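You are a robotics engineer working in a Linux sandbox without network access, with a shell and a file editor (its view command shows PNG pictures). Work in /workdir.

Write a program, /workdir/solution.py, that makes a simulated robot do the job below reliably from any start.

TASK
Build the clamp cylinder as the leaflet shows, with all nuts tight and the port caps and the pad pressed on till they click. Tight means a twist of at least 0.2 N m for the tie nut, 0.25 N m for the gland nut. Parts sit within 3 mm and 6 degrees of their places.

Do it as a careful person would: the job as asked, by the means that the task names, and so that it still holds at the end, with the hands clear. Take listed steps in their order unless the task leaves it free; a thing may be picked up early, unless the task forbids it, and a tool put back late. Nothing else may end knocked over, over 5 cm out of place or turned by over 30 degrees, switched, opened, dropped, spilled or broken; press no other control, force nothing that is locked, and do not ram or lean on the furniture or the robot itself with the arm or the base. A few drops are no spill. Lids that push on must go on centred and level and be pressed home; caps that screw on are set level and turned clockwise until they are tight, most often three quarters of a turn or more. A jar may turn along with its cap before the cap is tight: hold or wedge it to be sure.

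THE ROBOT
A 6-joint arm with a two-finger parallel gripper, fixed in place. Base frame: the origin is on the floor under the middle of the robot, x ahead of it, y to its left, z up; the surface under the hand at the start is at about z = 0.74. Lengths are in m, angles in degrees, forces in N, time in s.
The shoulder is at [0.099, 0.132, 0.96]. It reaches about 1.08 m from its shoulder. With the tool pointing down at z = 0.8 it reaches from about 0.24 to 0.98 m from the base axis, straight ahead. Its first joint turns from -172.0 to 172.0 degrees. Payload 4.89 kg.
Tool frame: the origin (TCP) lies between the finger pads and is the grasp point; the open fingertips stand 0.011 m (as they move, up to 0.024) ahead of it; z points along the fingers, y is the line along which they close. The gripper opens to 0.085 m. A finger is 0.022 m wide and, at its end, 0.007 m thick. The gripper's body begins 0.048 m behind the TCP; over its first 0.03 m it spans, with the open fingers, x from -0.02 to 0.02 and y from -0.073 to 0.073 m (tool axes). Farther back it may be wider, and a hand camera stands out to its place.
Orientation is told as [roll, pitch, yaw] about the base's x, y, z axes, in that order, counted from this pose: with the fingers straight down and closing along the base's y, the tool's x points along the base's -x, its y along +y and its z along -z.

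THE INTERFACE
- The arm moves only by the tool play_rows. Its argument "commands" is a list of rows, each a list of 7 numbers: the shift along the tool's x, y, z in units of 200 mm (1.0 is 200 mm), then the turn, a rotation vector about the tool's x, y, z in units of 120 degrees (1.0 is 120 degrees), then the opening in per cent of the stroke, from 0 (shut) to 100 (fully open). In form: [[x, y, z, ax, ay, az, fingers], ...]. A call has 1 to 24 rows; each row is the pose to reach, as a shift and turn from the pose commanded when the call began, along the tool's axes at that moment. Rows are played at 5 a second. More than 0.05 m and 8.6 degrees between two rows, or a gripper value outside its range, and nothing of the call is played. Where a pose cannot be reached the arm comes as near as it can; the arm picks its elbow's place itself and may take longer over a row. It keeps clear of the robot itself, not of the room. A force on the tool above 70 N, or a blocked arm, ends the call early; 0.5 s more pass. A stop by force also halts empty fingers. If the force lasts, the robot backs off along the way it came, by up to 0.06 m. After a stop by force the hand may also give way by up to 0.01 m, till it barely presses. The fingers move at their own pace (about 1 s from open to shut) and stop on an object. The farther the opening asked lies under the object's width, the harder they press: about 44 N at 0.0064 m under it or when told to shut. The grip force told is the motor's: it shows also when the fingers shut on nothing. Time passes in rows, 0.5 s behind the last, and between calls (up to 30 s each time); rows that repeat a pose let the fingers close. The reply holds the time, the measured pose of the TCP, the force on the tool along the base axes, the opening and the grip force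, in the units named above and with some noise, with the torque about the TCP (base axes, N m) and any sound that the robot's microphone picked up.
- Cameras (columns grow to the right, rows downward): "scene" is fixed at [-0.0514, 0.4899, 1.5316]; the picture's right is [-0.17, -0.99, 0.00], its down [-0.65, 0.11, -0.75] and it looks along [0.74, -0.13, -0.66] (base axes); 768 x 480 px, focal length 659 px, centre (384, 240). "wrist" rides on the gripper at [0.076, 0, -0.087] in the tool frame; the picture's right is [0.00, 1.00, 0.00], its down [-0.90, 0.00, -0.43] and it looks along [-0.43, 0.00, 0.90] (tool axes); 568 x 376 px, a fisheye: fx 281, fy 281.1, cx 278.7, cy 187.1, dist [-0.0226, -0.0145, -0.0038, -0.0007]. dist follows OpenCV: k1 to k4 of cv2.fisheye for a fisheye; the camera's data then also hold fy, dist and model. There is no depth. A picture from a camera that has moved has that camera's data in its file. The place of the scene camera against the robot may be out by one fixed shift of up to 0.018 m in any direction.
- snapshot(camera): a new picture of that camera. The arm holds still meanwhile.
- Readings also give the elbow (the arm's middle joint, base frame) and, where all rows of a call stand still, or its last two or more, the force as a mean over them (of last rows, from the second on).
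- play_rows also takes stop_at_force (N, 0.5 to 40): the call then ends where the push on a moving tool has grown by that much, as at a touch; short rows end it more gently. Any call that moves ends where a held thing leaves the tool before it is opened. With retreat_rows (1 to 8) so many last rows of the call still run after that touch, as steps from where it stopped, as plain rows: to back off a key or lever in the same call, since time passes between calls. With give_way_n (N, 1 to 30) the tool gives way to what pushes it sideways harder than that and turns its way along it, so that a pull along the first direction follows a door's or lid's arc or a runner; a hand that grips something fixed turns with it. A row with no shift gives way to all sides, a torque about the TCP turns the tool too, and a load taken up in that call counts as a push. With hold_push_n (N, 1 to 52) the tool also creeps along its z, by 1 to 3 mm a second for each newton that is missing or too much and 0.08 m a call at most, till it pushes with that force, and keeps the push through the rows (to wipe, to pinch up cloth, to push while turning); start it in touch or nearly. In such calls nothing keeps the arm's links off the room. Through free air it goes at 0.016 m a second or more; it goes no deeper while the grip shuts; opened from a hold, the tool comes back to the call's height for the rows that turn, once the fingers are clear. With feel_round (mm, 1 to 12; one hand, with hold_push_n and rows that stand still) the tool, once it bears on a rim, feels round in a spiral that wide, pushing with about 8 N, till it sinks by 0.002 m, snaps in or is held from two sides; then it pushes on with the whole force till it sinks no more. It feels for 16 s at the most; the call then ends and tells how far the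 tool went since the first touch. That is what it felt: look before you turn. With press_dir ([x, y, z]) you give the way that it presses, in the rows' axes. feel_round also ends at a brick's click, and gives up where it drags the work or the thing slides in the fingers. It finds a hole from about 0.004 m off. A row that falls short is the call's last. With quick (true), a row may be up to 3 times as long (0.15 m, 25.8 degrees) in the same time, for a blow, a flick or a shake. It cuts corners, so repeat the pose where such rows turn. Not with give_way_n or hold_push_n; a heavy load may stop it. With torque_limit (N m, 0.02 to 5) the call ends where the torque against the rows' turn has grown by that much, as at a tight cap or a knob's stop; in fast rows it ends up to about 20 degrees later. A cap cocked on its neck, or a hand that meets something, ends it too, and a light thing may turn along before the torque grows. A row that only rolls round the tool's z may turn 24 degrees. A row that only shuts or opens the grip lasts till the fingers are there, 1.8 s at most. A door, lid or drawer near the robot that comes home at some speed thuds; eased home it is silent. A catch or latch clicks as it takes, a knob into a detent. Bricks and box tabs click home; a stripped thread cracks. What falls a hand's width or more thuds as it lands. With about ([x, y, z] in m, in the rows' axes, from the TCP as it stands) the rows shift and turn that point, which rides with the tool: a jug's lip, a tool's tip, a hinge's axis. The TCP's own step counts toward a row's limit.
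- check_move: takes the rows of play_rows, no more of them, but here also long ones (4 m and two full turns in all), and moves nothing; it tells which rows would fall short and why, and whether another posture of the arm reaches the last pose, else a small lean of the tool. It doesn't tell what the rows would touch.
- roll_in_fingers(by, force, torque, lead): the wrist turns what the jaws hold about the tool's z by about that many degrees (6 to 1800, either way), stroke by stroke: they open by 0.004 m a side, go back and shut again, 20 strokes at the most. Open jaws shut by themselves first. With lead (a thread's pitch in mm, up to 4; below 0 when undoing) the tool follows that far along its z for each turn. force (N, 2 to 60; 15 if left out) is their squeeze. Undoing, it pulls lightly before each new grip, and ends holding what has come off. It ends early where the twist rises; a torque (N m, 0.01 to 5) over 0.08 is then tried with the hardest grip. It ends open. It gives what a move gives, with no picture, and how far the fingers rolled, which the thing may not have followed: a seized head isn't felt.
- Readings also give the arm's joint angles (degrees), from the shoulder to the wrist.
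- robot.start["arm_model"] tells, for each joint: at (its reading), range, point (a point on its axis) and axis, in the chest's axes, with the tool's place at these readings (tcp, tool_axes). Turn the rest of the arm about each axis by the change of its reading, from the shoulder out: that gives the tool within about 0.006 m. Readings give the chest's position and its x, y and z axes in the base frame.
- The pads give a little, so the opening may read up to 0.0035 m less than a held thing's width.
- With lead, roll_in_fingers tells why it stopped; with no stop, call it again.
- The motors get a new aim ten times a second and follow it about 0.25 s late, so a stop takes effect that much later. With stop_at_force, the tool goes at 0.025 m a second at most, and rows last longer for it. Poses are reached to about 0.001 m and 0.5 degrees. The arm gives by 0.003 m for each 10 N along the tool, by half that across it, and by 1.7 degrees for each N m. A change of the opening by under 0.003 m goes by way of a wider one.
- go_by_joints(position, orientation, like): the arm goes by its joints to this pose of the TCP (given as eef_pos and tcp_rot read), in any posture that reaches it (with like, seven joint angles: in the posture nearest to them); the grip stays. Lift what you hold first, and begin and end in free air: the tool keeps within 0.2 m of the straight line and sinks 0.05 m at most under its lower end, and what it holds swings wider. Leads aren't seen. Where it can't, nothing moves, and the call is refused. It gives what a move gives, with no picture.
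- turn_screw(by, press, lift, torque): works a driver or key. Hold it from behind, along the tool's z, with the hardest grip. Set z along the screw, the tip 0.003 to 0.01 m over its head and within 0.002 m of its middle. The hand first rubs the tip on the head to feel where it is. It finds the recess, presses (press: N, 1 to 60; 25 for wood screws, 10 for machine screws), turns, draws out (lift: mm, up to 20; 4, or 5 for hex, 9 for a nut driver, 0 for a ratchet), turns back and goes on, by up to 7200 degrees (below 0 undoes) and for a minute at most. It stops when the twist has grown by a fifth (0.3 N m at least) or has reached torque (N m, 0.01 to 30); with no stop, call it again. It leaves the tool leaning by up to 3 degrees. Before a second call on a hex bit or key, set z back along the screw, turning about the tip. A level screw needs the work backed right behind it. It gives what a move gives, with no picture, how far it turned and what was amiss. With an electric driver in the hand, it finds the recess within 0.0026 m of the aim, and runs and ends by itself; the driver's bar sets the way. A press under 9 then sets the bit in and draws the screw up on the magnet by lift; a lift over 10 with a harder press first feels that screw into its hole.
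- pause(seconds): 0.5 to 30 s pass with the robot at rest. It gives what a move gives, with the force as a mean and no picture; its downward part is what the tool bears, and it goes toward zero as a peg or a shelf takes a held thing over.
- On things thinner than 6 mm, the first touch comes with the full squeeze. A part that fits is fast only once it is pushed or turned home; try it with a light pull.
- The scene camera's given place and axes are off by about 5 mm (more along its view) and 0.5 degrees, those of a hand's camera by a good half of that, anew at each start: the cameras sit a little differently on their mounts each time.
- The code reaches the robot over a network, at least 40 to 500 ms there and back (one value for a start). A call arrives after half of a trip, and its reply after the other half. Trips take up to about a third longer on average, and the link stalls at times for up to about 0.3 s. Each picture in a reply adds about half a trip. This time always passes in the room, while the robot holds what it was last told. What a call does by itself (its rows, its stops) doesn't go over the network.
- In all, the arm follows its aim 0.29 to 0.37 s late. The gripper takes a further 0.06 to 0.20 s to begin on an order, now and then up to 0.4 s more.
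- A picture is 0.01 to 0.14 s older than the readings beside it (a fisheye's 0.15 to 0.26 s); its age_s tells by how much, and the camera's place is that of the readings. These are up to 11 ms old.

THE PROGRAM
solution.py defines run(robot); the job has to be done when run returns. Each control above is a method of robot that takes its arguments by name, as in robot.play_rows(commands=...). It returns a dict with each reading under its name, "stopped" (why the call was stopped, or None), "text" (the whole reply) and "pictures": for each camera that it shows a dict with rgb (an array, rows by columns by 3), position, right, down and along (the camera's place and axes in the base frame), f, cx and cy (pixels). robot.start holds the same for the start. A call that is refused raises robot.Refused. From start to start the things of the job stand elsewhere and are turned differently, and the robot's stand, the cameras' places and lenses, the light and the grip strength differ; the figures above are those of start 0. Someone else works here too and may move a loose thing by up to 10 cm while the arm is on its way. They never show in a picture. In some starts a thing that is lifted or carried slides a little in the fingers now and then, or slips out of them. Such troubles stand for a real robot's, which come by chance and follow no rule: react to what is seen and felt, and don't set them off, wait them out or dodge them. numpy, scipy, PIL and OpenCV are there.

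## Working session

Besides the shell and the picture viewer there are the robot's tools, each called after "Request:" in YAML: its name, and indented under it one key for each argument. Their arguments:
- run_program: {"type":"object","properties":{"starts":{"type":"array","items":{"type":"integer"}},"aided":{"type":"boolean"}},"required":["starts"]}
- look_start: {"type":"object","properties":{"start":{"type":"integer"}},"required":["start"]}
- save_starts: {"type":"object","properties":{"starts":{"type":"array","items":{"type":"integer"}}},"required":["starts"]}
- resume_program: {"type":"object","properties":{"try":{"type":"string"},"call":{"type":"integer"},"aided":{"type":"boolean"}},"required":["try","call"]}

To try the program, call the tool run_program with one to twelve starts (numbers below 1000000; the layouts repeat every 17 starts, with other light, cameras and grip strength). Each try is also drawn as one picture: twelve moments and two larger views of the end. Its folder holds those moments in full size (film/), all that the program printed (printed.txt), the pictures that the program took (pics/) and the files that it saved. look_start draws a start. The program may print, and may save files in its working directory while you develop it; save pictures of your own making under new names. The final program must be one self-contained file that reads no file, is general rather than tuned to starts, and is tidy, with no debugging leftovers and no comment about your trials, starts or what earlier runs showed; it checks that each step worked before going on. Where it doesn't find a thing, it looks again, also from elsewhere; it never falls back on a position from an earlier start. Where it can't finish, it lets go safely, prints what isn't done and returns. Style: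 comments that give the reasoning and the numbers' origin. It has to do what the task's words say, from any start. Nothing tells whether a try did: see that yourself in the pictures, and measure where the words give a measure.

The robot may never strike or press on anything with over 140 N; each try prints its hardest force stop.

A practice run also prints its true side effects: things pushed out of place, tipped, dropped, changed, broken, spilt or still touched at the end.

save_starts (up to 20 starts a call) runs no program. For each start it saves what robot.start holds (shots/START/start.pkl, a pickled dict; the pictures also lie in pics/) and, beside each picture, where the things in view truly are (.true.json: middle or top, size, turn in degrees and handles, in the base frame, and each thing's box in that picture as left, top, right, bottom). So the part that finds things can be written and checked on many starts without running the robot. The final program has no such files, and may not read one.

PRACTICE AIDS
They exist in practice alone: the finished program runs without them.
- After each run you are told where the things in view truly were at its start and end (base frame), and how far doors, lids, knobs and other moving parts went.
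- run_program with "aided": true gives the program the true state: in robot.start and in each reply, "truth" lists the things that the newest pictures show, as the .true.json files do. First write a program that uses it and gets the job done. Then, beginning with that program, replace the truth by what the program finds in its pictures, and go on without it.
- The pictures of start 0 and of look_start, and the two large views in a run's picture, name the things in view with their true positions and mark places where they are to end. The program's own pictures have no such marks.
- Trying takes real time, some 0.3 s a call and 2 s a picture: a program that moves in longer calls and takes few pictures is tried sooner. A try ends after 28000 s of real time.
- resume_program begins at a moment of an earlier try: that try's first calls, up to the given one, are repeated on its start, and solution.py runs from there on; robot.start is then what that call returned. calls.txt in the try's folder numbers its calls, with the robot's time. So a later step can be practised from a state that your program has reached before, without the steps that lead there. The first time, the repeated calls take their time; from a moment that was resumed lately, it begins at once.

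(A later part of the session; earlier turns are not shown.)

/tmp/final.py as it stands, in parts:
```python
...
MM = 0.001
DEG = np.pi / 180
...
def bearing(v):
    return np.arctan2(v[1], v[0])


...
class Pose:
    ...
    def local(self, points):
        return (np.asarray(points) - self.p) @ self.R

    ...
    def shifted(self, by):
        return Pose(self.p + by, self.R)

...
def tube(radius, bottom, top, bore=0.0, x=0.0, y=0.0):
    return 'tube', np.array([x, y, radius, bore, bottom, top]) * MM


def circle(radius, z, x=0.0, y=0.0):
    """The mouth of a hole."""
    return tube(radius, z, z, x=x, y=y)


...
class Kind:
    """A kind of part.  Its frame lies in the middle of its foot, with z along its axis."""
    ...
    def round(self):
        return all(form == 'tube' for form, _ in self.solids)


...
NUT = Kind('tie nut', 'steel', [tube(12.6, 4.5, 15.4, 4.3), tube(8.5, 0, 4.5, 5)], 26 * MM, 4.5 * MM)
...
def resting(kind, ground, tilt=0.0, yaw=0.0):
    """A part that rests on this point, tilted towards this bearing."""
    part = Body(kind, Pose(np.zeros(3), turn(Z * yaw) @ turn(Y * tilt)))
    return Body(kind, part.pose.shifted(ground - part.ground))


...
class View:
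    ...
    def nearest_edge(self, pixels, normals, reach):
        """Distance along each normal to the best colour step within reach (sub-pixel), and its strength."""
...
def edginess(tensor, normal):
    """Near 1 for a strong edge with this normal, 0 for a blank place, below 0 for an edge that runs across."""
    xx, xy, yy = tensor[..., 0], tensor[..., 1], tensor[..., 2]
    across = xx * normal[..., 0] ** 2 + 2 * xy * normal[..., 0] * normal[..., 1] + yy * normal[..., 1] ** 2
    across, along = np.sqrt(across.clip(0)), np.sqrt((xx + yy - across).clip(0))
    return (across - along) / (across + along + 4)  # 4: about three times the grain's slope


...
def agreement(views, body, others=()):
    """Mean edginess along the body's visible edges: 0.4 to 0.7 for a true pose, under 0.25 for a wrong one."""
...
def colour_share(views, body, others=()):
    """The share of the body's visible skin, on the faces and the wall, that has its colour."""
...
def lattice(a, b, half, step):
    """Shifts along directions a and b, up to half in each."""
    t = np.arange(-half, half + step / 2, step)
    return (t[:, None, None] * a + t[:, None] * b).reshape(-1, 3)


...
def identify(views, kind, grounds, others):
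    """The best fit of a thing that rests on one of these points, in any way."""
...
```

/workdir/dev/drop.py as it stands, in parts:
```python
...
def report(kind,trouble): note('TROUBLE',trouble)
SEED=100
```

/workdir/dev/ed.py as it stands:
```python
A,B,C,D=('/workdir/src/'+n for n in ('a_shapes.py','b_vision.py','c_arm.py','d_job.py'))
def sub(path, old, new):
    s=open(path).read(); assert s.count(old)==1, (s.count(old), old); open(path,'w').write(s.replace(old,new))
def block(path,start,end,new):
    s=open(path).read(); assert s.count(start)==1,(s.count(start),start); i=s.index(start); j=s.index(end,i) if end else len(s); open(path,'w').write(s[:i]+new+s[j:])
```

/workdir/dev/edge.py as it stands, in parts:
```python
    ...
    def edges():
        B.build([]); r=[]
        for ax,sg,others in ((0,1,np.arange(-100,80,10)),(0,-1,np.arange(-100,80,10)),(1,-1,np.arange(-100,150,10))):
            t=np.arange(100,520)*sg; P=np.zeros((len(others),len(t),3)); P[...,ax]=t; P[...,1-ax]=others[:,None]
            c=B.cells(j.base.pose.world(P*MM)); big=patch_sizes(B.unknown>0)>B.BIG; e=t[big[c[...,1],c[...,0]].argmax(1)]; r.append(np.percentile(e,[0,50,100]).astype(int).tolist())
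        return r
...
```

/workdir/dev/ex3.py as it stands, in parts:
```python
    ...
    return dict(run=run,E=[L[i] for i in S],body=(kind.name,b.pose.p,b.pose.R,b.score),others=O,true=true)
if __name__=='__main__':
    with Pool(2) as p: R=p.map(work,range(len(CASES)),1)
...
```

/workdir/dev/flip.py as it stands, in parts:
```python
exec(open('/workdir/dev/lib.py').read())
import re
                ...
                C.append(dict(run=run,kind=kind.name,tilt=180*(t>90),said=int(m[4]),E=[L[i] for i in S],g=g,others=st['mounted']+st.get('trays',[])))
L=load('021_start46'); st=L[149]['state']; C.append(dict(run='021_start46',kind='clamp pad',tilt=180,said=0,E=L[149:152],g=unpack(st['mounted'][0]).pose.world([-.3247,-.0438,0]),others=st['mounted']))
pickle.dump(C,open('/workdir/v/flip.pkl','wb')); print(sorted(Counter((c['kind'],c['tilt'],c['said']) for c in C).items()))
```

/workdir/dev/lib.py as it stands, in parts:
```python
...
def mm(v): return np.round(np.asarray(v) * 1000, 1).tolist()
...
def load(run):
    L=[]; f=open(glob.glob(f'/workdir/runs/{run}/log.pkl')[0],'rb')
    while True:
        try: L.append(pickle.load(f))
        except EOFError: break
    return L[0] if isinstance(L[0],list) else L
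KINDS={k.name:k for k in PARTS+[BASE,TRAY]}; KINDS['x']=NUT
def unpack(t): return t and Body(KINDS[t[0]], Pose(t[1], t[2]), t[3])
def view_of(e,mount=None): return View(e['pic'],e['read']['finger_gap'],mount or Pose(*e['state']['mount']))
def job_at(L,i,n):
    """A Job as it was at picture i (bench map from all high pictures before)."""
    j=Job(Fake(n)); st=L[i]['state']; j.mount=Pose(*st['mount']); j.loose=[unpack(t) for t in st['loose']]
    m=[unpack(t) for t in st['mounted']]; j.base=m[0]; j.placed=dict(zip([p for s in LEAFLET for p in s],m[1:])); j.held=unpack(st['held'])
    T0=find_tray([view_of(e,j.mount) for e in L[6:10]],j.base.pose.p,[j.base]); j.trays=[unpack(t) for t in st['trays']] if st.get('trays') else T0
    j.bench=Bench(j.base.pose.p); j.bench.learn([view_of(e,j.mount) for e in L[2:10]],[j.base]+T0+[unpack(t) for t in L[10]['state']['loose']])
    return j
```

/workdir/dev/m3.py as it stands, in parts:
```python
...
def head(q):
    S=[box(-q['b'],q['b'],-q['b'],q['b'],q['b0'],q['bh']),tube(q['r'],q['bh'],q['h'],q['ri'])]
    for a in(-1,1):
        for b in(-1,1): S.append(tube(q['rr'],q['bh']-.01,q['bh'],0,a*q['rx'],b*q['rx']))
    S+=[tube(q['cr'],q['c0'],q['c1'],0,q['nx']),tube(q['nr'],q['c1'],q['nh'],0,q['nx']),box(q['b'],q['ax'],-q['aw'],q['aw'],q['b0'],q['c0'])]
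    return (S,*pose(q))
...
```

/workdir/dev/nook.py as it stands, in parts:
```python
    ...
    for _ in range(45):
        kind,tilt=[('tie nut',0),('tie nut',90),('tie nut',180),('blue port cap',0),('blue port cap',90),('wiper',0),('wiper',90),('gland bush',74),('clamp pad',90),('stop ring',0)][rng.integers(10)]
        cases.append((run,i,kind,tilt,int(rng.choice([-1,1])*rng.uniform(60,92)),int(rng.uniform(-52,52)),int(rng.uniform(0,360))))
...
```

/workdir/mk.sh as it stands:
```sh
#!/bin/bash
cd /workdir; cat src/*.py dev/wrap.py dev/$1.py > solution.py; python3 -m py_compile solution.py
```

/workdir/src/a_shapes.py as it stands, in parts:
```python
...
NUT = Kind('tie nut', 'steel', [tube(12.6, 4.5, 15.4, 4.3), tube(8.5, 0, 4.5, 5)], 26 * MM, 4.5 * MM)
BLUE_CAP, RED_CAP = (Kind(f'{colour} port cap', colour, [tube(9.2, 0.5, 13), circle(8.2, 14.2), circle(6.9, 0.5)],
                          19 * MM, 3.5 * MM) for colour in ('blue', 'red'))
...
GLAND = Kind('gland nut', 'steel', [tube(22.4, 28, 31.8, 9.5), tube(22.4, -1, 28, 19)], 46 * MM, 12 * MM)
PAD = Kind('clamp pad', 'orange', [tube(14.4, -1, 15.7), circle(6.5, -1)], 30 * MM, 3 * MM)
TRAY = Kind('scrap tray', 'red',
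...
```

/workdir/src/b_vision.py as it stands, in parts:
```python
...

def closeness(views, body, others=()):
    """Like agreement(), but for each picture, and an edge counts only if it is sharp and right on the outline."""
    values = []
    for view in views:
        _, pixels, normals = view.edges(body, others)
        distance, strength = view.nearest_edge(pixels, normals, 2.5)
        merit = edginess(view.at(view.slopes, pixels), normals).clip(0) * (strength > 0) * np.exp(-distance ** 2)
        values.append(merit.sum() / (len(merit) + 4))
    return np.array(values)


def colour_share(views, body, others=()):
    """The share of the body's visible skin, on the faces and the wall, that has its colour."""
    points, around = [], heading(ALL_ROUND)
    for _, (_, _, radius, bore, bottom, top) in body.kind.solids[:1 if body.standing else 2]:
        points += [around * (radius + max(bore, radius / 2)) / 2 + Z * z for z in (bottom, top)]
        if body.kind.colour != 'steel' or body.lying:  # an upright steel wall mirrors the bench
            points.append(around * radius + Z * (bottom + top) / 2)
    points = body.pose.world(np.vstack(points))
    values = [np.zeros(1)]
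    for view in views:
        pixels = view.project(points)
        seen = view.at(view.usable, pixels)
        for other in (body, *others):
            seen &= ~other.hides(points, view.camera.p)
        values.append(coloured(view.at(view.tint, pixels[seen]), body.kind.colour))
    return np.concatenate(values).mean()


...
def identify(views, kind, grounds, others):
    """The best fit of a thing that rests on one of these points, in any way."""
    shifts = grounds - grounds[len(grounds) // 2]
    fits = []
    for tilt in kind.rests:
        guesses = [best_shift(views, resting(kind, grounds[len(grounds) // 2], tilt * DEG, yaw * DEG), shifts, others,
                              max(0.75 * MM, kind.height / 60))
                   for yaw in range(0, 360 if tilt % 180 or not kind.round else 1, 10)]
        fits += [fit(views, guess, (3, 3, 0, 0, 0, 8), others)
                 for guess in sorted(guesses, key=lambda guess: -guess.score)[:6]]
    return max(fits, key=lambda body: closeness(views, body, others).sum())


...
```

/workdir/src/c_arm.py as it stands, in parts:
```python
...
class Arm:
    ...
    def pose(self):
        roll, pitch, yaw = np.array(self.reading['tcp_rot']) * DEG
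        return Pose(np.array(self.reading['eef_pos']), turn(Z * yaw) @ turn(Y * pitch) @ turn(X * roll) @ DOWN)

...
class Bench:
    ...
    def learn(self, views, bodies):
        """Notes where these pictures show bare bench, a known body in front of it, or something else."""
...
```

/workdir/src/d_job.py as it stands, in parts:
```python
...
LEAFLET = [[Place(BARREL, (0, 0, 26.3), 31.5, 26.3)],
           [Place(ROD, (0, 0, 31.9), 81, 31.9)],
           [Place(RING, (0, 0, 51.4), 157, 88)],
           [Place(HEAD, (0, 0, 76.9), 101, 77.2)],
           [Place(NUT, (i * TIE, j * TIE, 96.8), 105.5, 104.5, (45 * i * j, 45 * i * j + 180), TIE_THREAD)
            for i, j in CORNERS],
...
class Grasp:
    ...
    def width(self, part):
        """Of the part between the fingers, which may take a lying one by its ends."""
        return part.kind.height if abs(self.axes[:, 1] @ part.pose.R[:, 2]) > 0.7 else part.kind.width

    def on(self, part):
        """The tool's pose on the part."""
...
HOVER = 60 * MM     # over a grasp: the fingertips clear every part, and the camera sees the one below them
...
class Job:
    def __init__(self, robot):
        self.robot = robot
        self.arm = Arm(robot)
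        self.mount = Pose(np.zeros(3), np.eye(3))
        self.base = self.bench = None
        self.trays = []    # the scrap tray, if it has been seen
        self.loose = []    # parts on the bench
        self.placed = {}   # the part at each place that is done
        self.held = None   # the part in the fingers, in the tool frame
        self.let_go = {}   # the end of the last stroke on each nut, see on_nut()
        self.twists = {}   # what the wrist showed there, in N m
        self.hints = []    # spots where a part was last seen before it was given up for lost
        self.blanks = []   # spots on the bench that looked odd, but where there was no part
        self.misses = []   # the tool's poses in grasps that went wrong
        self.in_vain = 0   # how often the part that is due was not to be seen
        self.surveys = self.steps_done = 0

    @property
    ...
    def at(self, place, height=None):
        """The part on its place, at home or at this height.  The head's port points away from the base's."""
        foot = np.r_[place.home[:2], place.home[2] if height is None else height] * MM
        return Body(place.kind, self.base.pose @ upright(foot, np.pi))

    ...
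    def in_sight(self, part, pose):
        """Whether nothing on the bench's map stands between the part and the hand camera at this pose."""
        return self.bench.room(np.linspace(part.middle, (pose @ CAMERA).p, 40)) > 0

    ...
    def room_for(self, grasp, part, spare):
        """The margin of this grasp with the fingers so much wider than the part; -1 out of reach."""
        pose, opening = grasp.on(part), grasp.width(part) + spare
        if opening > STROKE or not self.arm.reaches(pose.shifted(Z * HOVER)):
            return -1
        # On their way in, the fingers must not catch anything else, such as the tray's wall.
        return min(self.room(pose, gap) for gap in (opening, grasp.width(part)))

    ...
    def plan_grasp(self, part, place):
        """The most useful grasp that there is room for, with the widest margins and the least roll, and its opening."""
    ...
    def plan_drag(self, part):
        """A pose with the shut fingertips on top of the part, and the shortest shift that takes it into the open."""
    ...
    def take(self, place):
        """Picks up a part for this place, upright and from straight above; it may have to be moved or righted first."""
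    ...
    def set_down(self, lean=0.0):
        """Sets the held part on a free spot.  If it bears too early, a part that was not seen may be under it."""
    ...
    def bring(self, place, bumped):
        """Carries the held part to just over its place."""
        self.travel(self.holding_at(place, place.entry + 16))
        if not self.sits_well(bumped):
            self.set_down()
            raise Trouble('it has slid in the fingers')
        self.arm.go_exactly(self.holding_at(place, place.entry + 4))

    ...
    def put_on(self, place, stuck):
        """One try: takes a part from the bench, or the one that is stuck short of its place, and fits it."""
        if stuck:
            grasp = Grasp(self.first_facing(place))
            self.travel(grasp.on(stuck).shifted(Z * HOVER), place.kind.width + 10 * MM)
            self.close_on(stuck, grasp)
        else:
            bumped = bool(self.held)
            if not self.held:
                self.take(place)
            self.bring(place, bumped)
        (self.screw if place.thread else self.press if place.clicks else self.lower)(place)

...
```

```bash
cd /workdir; nproc; cat > dev/flip2.py <<'EOF'
exec(open('/workdir/dev/lib.py').read())
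from multiprocessing import Pool
C=pickle.load(open('/workdir/v/flip.pkl','rb'))
def merits(views, body, others):
    out=[]
    for view in views:
        _, pixels, normals = view.edges(body, others)
        distance, strength = view.nearest_edge(pixels, normals, 2.5)
        out.append(edginess(view.at(view.slopes, pixels), normals).clip(0) * (strength > 0) * np.exp(-distance ** 2))
    return out
VAR={'clamp pad':[Kind('clamp pad', 'orange', [tube(14.4, -1, 15.7), circle(r, -1)], 30 * MM, 3 * MM) for r in (6.5,5.9,5.4,5.0)]}
for c in ('blue','red'):
    VAR[c+' port cap']=[Kind(f'{c} port cap', c, [tube(9.2, 0.5, 13), circle(8.2, 14.2), circle(r, 0.5)],19 * MM, 3.5 * MM) for r in (6.9,6.3,5.7,5.2)]
def work(i):
    c=C[i]; views=[view_of(e) for e in c['E']]; others=[unpack(t) for t in c['others']]
    res=[]
    for kind in VAR.get(c['kind'],[KINDS[c['kind']]]):
        r={}
        for tilt in kind.rests:
            k1=Kind(kind.name,kind.colour,kind.solids,kind.width,kind.tips,(tilt,))
            b=identify(views,k1,c['g']+lattice(X,Y,6*MM,1.5*MM),others)
            M=merits(views,b,others); r[tilt]=[(m.sum(),len(m)) for m in M]
        res.append(r)
    return c['kind'],c['tilt'],c['run'],res
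if __name__=='__main__':
    R=Pool(4).map(work,range(len(C))); pickle.dump(R,open('/workdir/v/flip2.pkl','wb'))
EOF
time OMP_NUM_THREADS=1 python3 dev/flip2.py; cat > dev/flip3.py <<'EOF'
import pickle,numpy as np,collections
R=pickle.load(open('/workdir/v/flip2.pkl','rb'))
rules={'mean':lambda S:sum(s/(n+4) for s,n in S)/len(S)}
for a in (0.1,0.15,0.2,0.25): rules['sum%.2f'%a]=lambda S,a=a:sum(s-a*n for s,n in S)
for kind in sorted({r[0] for r in R}):
    Q=[r for r in R if r[0]==kind]
    for v in range(len(Q[0][3])):
        print(kind,'var',v)
        for name,f in rules.items():
            out=[]
            for t in (0,180):
                m=[]
                for _,tilt,run,res in Q:
                    if tilt!=t: continue
                    sc={k:f(S) for k,S in res[v].items()}; nrm=1 if name=='mean' else sum(n for s,n in res[v][tilt])
                    m.append((sc[tilt]-max(s for k,s in sc.items() if k!=tilt))/nrm)
                out.append('%d: n%d min %s med %.3f'%(t,len(m),np.round(sorted(m)[:3],3),np.median(m)) if m else '')
            print('   ',name,*out)
EOF
python3 dev/flip3.py
```

```text
2
blue port cap var 0
    mean 0: n8 min [0.013 0.025 0.038] med 0.083 180: n4 min [0.069 0.099 0.14 ] med 0.119
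    sum0.10 0: n8 min [0.02  0.037 0.045] med 0.092 180: n4 min [0.067 0.093 0.137] med 0.115
    sum0.15 0: n8 min [0.018 0.034 0.044] med 0.090 180: n4 min [0.068 0.096 0.14 ] med 0.118
    sum0.20 0: n8 min [0.015 0.032 0.042] med 0.088 180: n4 min [0.07  0.098 0.143] med 0.121
    sum0.25 0: n8 min [0.013 0.029 0.041] med 0.086 180: n4 min [0.072 0.101 0.146] med 0.124
blue port cap var 1
    mean 0: n8 min [0.01  0.05  0.058] med 0.112 180: n4 min [0.138 0.157 0.241] med 0.199
    sum0.10 0: n8 min [0.025 0.07  0.075] med 0.127 180: n4 min [0.13  0.14  0.231] med 0.185
    sum0.15 0: n8 min [0.021 0.065 0.071] med 0.123 180: n4 min [0.134 0.145 0.236] med 0.191
    sum0.20 0: n8 min [0.016 0.061 0.068] med 0.119 180: n4 min [0.139 0.151 0.242] med 0.196
    sum0.25 0: n8 min [0.012 0.056 0.065] med 0.115 180: n4 min [0.143 0.157 0.247] med 0.202
blue port cap var 2
    mean 0: n8 min [0.02  0.049 0.057] med 0.109 180: n4 min [0.056 0.08  0.128] med 0.104
    sum0.10 0: n8 min [0.041 0.076 0.08 ] med 0.131 180: n4 min [0.04  0.061 0.109] med 0.085
    sum0.15 0: n8 min [0.035 0.069 0.075] med 0.125 180: n4 min [0.047 0.069 0.116] med 0.092
    sum0.20 0: n8 min [0.029 0.062 0.07 ] med 0.119 180: n4 min [0.053 0.077 0.121] med 0.099
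    sum0.25 0: n8 min [0.023 0.056 0.065] med 0.114 180: n4 min [0.06  0.084 0.127] med 0.106
blue port cap var 3
    mean 0: n8 min [0.019 0.039 0.045] med 0.102 180: n4 min [-0.006  0.028  0.03 ] med 0.029
    sum0.10 0: n8 min [0.045 0.071 0.075] med 0.128 180: n4 min [-0.03   0.004  0.006] med 0.005
    sum0.15 0: n8 min [0.038 0.064 0.069] med 0.122 180: n4 min [-0.021  0.013  0.015] med 0.014
    sum0.20 0: n8 min [0.031 0.056 0.062] med 0.115 180: n4 min [-0.013  0.021  0.024] med 0.023
    sum0.25 0: n8 min [0.023 0.048 0.056] med 0.108 180: n4 min [-0.005  0.03   0.032] med 0.031
clamp pad var 0
    mean 0: n18 min [0.131 0.134 0.134] med 0.176 180: n4 min [-0.04   0.016  0.045] med 0.031
    sum0.10 0: n18 min [-0.042  0.02   0.032] med 0.099 180: n4 min [0.035 0.062 0.113] med 0.088
    sum0.15 0: n18 min [0.011 0.047 0.058] med 0.125 180: n4 min [0.018 0.045 0.096] med 0.071
    sum0.20 0: n18 min [0.065 0.073 0.083] med 0.151 180: n4 min [0.001 0.028 0.079] med 0.053
    sum0.25 0: n18 min [0.099 0.109 0.119] med 0.177 180: n4 min [-0.016  0.011  0.062] med 0.036
clamp pad var 1
    mean 0: n18 min [0.122 0.124 0.125] med 0.167 180: n4 min [-0.001  0.065  0.073] med 0.069
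    sum0.10 0: n18 min [-0.05   0.019  0.029] med 0.093 180: n4 min [0.072 0.102 0.141] med 0.121
    sum0.15 0: n18 min [0.    0.042 0.052] med 0.116 180: n4 min [0.056 0.086 0.125] med 0.105
    sum0.20 0: n18 min [0.051 0.065 0.075] med 0.139 180: n4 min [0.04  0.07  0.109] med 0.090
    sum0.25 0: n18 min [0.089 0.098 0.101] med 0.163 180: n4 min [0.024 0.054 0.093] med 0.074
clamp pad var 2
    mean 0: n18 min [0.114 0.118 0.119] med 0.162 180: n4 min [-0.019  0.022  0.069] med 0.046
    sum0.10 0: n18 min [-0.053  0.018  0.024] med 0.093 180: n4 min [0.053 0.085 0.102] med 0.093
    sum0.15 0: n18 min [-0.005  0.039  0.046] med 0.115 180: n4 min [0.038 0.07  0.087] med 0.078
    sum0.20 0: n18 min [0.042 0.061 0.067] med 0.136 180: n4 min [0.022 0.055 0.072] med 0.063
    sum0.25 0: n18 min [0.082 0.089 0.09 ] med 0.158 180: n4 min [0.007 0.04  0.057] med 0.048
clamp pad var 3
    mean 0: n18 min [0.11  0.114 0.116] med 0.157 180: n4 min [-0.021  0.001  0.059] med 0.030
    sum0.10 0: n18 min [-0.053  0.017  0.024] med 0.093 180: n4 min [0.046 0.061 0.089] med 0.075
    sum0.15 0: n18 min [-0.007  0.038  0.044] med 0.113 180: n4 min [0.032 0.046 0.075] med 0.061
    sum0.20 0: n18 min [0.039 0.058 0.064] med 0.133 180: n4 min [0.017 0.032 0.06 ] med 0.046
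    sum0.25 0: n18 min [0.079 0.084 0.086] med 0.154 180: n4 min [0.003 0.017 0.046] med 0.032
gland bush var 0
    mean 0: n14 min [0.151 0.217 0.236] med 0.271 180: n2 min [0.231 0.255] med 0.243
    sum0.10 0: n14 min [0.22  0.23  0.236] med 0.267 180: n2 min [0.241 0.262] med 0.252
    sum0.15 0: n14 min [0.222 0.239 0.246] med 0.278 180: n2 min [0.233 0.254] med 0.244
    sum0.20 0: n14 min [0.223 0.249 0.256] med 0.289 180: n2 min [0.226 0.246] med 0.236
    sum0.25 0: n14 min [0.224 0.258 0.266] med 0.300 180: n2 min [0.218 0.238] med 0.228
gland nut var 0
    mean 0: n12 min [0.112 0.143 0.17 ] med 0.202 180: n3 min [0.008 0.048 0.057] med 0.048
    sum0.10 0: n12 min [0.095 0.126 0.156] med 0.190 180: n3 min [0.042 0.075 0.096] med 0.075
    sum0.15 0: n12 min [0.103 0.137 0.166] med 0.200 180: n3 min [0.033 0.066 0.088] med 0.066
    sum0.20 0: n12 min [0.112 0.147 0.176] med 0.210 180: n3 min [0.024 0.058 0.079] med 0.058
    sum0.25 0: n12 min [0.121 0.157 0.186] med 0.221 180: n3 min [0.016 0.05  0.07 ] med 0.050
red port cap var 0
    mean 0: n15 min [0.056 0.083 0.087] med 0.122 180: n3 min [0.061 0.083 0.103] med 0.083
    sum0.10 0: n15 min [0.064 0.096 0.099] med 0.128 180: n3 min [0.08  0.094 0.101] med 0.094
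    sum0.15 0: n15 min [0.063 0.092 0.096] med 0.123 180: n3 min [0.082 0.096 0.103] med 0.096
    sum0.20 0: n15 min [0.062 0.089 0.094] med 0.121 180: n3 min [0.083 0.097 0.104] med 0.097
    sum0.25 0: n15 min [0.06  0.086 0.092] med 0.119 180: n3 min [0.085 0.099 0.106] med 0.099
red port cap var 1
    mean 0: n15 min [0.088 0.089 0.107] med 0.138 180: n3 min [0.117 0.137 0.169] med 0.137
    sum0.10 0: n15 min [0.104 0.111 0.128] med 0.158 180: n3 min [0.133 0.159 0.171] med 0.159
    sum0.15 0: n15 min [0.101 0.106 0.123] med 0.154 180: n3 min [0.137 0.162 0.175] med 0.162
    sum0.20 0: n15 min [0.097 0.102 0.118] med 0.150 180: n3 min [0.141 0.166 0.179] med 0.166
    sum0.25 0: n15 min [0.094 0.097 0.114] med 0.146 180: n3 min [0.145 0.169 0.183] med 0.169
red port cap var 2
    mean 0: n15 min [0.084 0.085 0.103] med 0.138 180: n3 min [0.027 0.074 0.085] med 0.074
    sum0.10 0: n15 min [0.107 0.112 0.129] med 0.160 180: n3 min [0.022 0.056 0.064] med 0.056
    sum0.15 0: n15 min [0.102 0.106 0.124] med 0.157 180: n3 min [0.028 0.062 0.07 ] med 0.062
    sum0.20 0: n15 min [0.097 0.1   0.118] med 0.150 180: n3 min [0.033 0.068 0.075] med 0.068
    sum0.25 0: n15 min [0.093 0.094 0.112] med 0.143 180: n3 min [0.039 0.074 0.08 ] med 0.074
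red port cap var 3
    mean 0: n15 min [0.074 0.08  0.095] med 0.134 180: n3 min [-0.019 -0.002  0.015] med -0.002
    sum0.10 0: n15 min [0.104 0.112 0.129] med 0.161 180: n3 min [-0.059 -0.025 -0.017] med -0.025
    sum0.15 0: n15 min [0.098 0.104 0.121] med 0.155 180: n3 min [-0.051 -0.017 -0.01 ] med -0.017
    sum0.20 0: n15 min [0.092 0.097 0.114] med 0.147 180: n3 min [-0.043 -0.01  -0.002] med -0.010
    sum0.25 0: n15 min [0.085 0.09  0.106] med 0.139 180: n3 min [-0.036 -0.002  0.005] med -0.002
tie nut var 0
    mean 0: n41 min [0.159 0.181 0.216] med 0.322 180: n4 min [0.16  0.245 0.251] med 0.248
    sum0.10 0: n41 min [0.144 0.232 0.252] med 0.315 180: n4 min [0.187 0.254 0.273] med 0.264
    sum0.15 0: n41 min [0.177 0.259 0.285] med 0.338 180: n4 min [0.173 0.243 0.258] med 0.251
    sum0.20 0: n41 min [0.204 0.286 0.3  ] med 0.371 180: n4 min [0.153 0.232 0.238] med 0.235
    sum0.25 0: n41 min [0.218 0.31  0.314] med 0.392 180: n4 min [0.132 0.217 0.218] med 0.218
real	3m45.631s
user	6m59.000s
sys	0m2.586s
```

```bash
cd /workdir; cat > /tmp/e1.py <<'EOF'
exec(open('/workdir/dev/ed.py').read())
sub(A,"circle(6.9, 0.5)","circle(6.3, 0.5)")
sub(A,"circle(6.5, -1)","circle(5.9, -1)")
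block(B,"def closeness(","def colour_share(",'''def exact_edges(view, body, others):
    """The edginess at each of the body's visible edge points, if an edge is sharp and right on the outline there."""
    _, pixels, normals = view.edges(body, others)
    distance, strength = view.nearest_edge(pixels, normals, 2.5)
    return edginess(view.at(view.slopes, pixels), normals).clip(0) * (strength > 0) * np.exp(-distance ** 2)


def closeness(views, body, others):
    """Like agreement(), but stricter, and for each picture."""
    return np.array([edges.sum() / (len(edges) + 4) for edges in (exact_edges(view, body, others) for view in views)])


''')
sub(B,'''    return max(fits, key=lambda body: closeness(views, body, others).sum())
''','''    best = max(fits, key=lambda body: closeness(views, body, others).sum())
    if best.lying:
        return best
    # On its head a part has the same outline as on its foot, and a fainter hole as well, which would lower the mean.
    # So between these two, each edge point counts by how much it beats half of what a true edge scores.
    twins = [body for body in fits if not body.lying and np.linalg.norm(body.middle - best.middle) < 4 * MM]
    return max(twins, key=lambda body: sum((exact_edges(view, body, others) - 0.22).sum() for view in views))
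''')
sub(D,'''        """One try: takes a part from the bench, or the one that is stuck short of its place, and fits it."""
        if stuck:''','''        """One try: takes a part from the bench, or the one that is stuck short of its place, and fits it."""
        self.bumps = self.bumps + 1 if self.held else 0
        if self.bumps > 2:
            # It may have been standing on its head.  If not, that will show when it has been turned over.
            self.set_down()
            self.bumps = 0
            if 180 in place.kind.rests:
                self.loose.append(resting(place.kind, self.loose.pop().ground, np.pi))
        if stuck:''')
sub(D,'''            bumped = bool(self.held)
            if not self.held:
                self.take(place)
            self.bring(place, bumped)
''','''            if not self.held:
                self.take(place)
            self.bring(place, self.bumps > 0)
''')
sub(D,'''        self.in_vain = 0   # how often the part that is due was not to be seen
''','''        self.in_vain = 0   # how often the part that is due was not to be seen
        self.bumps = 0     # how often the part in the fingers has not gone on
''')
EOF
python3 /tmp/e1.py; cat dev/edge.py; cat dev/nook.py | head -40; grep -n "TROUBLE\|grasp\|examined" runs/021_start52/trace.txt | sed -n 1,30p
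```

```text
exec(open('/workdir/dev/lib.py').read())
def note(*a): pass
ims=[]
for n in range(41,53):
    run='021_start%d'%n; L=load(run); j=job_at(L,10,n%17); B=j.bench; out=[]
    def edges():
        B.build([]); r=[]
        for ax,sg,others in ((0,1,np.arange(-100,80,10)),(0,-1,np.arange(-100,80,10)),(1,-1,np.arange(-100,150,10))):
            t=np.arange(100,520)*sg; P=np.zeros((len(others),len(t),3)); P[...,ax]=t; P[...,1-ax]=others[:,None]
            c=B.cells(j.base.pose.world(P*MM)); big=patch_sizes(B.unknown>0)>B.BIG; e=t[big[c[...,1],c[...,0]].argmax(1)]; r.append(np.percentile(e,[0,50,100]).astype(int).tolist())
        return r
    print(n,edges(),end=' ')
    for i in range(12,len(L)-4):
        if all(abs(L[k]['read']['eef_pos'][2]-1.04)<0.004 and L[k]['read']['finger_gap']>0.08 for k in range(i,i+4)):
            st=L[i+4]['state']; B.learn([view_of(e) for e in L[i:i+4]],[unpack(t) for t in st['loose']+st['mounted']+st['trays']])
    print(edges())
    j.bench.build(j.bodies); ims.append(cv2.resize(np.uint8(255*(j.bench.heights/0.266)**0.6),(320,320),interpolation=cv2.INTER_AREA))
    for place in [p for s in LEAFLET for p in s]:
        P=[b for b in j.loose if b.kind is place.kind]
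        if not P: continue
        part=min(P,key=lambda b:np.linalg.norm(b.pose.p-j.arm.shoulder)); g,o=j.plan_grasp(part,place)
        if not g or g!=Grasp(g.facing): out.append((part.kind.name[:8],g and round(g.lean/DEG),g and g.shift))
        j.loose.remove(part); j.placed[place]=j.at(place)
    print('   ',out)
cv2.imwrite('/workdir/v/a.png',np.vstack([np.hstack(ims[i:i+4]) for i in (0,4,8)]))
import sys
exec(open(sys.argv[1]).read())
def note(*a): pass
from multiprocessing import Pool
def one(a):
    run,i,kind,tilt,x,y,yaw=a; kind=KINDS[kind]
    j=JOBS[run]; j.loose=[b for b in j.loose0 if np.linalg.norm(j.base.pose.local(b.middle)[:2])>0.12]
    part=resting(kind,j.base.pose.world([x*MM,y*MM,0.0107]),tilt*DEG,yaw*DEG+bearing(j.base.pose.R[:,0]))
    S=j.base.pose.local(np.vstack([part.pose.world(edge_points(kind,2*MM)[0])]))
    if abs(S[:,0]).min()<0.0507 or ((S[:,0]>0)&(S[:,0]<0.0848)&(abs(S[:,1])<0.0072)).any() or (np.hypot(abs(S[:,0])-0.0853,abs(S[:,1])-0.0451)<0.0062)[S[:,2]<0.0143].any(): return None
    j.loose.append(part); place=next(p for s in LEAFLET for p in s if p.kind is kind); t0=time.time()
    g,o=j.plan_grasp(part,place)
    if g: return a,'grasp',None,time.time()-t0
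    try: p,s=j.plan_drag(part); return a,'drag',(mm(s@j.base.pose.R)[:2],round(np.arccos(-p.R[2,2])/DEG)),time.time()-t0
    except Trouble: return a,'NONE',None,time.time()-t0
JOBS={}; cases=[]; rng=np.random.default_rng(1)
for run,i in (('020_start31',31),('020_start33',27),('020_start38',80),('020_start35',40)):
    L=load(run); j=JOBS[run]=job_at(L,i,int(run.split('start')[1])%17); j.loose0=j.loose
    for _ in range(45):
        kind,tilt=[('tie nut',0),('tie nut',90),('tie nut',180),('blue port cap',0),('blue port cap',90),('wiper',0),('wiper',90),('gland bush',74),('clamp pad',90),('stop ring',0)][rng.integers(10)]
        cases.append((run,i,kind,tilt,int(rng.choice([-1,1])*rng.uniform(60,92)),int(rng.uniform(-52,52)),int(rng.uniform(0,360))))
with Pool(os.cpu_count() if (os:=__import__('os')) else 1) as P: R=[r for r in P.map(one,cases,1) if r]
print(Counter(r[1] for r in R),'max time',round(max(r[3] for r in R)))
for r in R:
    if r[1] in sys.argv[2:]: print(*r[0][::1],r[1],r[2],round(r[3]))
24:   # grasp barrel 0 [150, 0, 0] 0
50:   # grasp piston rod 0 [135, 0, 0] 0
75:   # grasp stop ring 0 [120, 0, 0] 0
100:   # grasp head 0 [150, 0, 0] 0
126:   # grasp tie nut 0 [135, 0, 0] 0
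186:   # grasp tie nut 0 [120, 0, 0] 0
248:   # grasp tie nut 0 [150, 0, 0] 0
261:   # TROUBLE it slipped out of the fingers
283:   # examined [415.9, -20.9] tie nut tilt 0 at [416.1, -20.0, 7.7] score 0.33 close 0.32 colour 0.99
284:   # grasp tie nut 0 [210, 0, 0] 0
294:   # TROUBLE the fingers met something on the way down
313:   # examined [415.9, -19.7] tie nut tilt 0 at [416.1, -19.8, 7.7] score 0.34 close 0.33 colour 0.99
314:   # grasp tie nut 0 [45, -12, 0] 0
327:   # TROUBLE it is no longer where it was seen
347:   # examined [415.9, -19.9] tie nut tilt 0 at [416.0, -19.9, 7.7] score 0.34 close 0.30 colour 0.99
348:   # grasp tie nut 0 [255, 12, 0] 0
358:   # TROUBLE the fingers met something on the way down
378:   # examined [416.1, -20.6] tie nut tilt 0 at [416.0, -20.0, 7.7] score 0.37 close 0.34 colour 0.99
379:   # grasp tie nut 0 [180, 27, 0] 0
388:   # TROUBLE the fingers met something on the way down
409:   # examined [415.8, -18.4] tie nut tilt 0 at [416.0, -20.1, 7.7] score 0.34 close 0.30 colour 0.99
410:   # grasp tie nut 0 [90, -27, 0] 0
421:   # TROUBLE the fingers met something on the way down
443:   # examined [415.7, -20.4] tie nut tilt 0 at [416.2, -20.1, 7.7] score 0.35 close 0.33 colour 0.99
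444:   # grasp tie nut 0 [0, -27, 0] 0
455:   # TROUBLE the fingers met something on the way down
478:   # examined [415.7, -20.8] tie nut tilt 0 at [416.3, -20.1, 7.7] score 0.34 close 0.29 colour 0.99
479:   # grasp tie nut 0 [225, 34, 0] 0
489:   # TROUBLE it is no longer where it was seen
509:   # examined [415.7, -21.2] tie nut tilt 0 at [416.2, -19.9, 7.7] score 0.37 close 0.34 colour 0.99
```

```bash
cd /workdir; cat > dev/n52.py <<'EOF'
exec(open('/workdir/dev/lib.py').read())
L=load('021_start52'); j=job_at(L,43,52%17); B=j.bench
for i in range(12,43):
    if all(abs(L[k]['read']['eef_pos'][2]-1.04)<0.004 and L[k]['read']['finger_gap']>0.08 for k in range(i,i+4)):
        st=L[i+4]['state']; B.learn([view_of(e) for e in L[i:i+4]],[unpack(t) for t in st['loose']+st['mounted']+st['trays']])
part=[b for b in j.loose if b.kind is NUT and j.base.pose.local(b.middle)[0]>0.4][0]; print(mm(j.base.pose.local(part.middle)))
place=LEAFLET[4][2]
for k in range(5):
    t0=time.time(); g,o=j.plan_grasp(part,place)
    if g:
        print('grasp',round((g.facing-bearing(j.base.pose.R[:,0]))/DEG),round(g.lean/DEG),g.shift,mm(o),'room',mm(j.room_for(g,part,o-g.width(part))),'in sight',[j.in_sight(part,g.on(part).shifted(Z*z)) for z in (0,HOVER)],round(time.time()-t0,1)); j.misses.append(g.on(part))
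    else:
        try: p,s=j.plan_drag(part); print('drag',mm(s@j.base.pose.R),round(np.arccos(-p.R[2,2])/DEG),round(time.time()-t0,1))
        except Trouble as e: print(e)
        break
EOF
python3 dev/n52.py; cat dev/show.py
```

```text
[416.1, -20.0, 7.7]
grasp 180 12 0 42.0 room 5.0 in sight [np.True_, np.True_] 0.4
grasp 0 -12 0 42.0 room 5.0 in sight [False, np.True_] 0.4
grasp 180 27 0.006 42.0 room 12.5 in sight [np.True_, np.True_] 3.1
grasp 0 -27 -0.006 42.0 room 12.5 in sight [np.True_, np.True_] 3.6
drag [-5.7, 5.7, 0.0] 0 6.7
exec(open('/workdir/dev/lib.py').read())
# usage: show.py run:pic ... ; draws the known bodies' edges
ims=[]
for a in sys.argv[1:]:
    run,i=a.split(':'); e=load(run)[int(i)]; v=view_of(e); im=v.rgb.copy(); st=e['state']
    im[~v.usable]=(im[~v.usable]*0.75).astype(np.uint8)
    B=[unpack(t) for t in st['loose']+st['mounted']+st['trays']]
    for b in B:
        for p in v.edges(b,B,5)[1]: cv2.circle(im,tuple(np.rint(p).astype(int)),0,(0,255,0),-1)
    cv2.putText(im,a,(5,15),0,.5,(255,255,0),1); ims.append(im)
while len(ims)%2: ims.append(0*ims[0])
cv2.imwrite('/workdir/v/show.png',np.vstack([np.hstack(ims[i:i+2]) for i in range(0,len(ims),2)])[...,::-1])
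```

```bash
cd /workdir; sed -i 's/^SEED=100/SEED=200/' dev/drop.py; ./mk.sh drop; cp -r src bak/src_022
```

```text
(no output)
```

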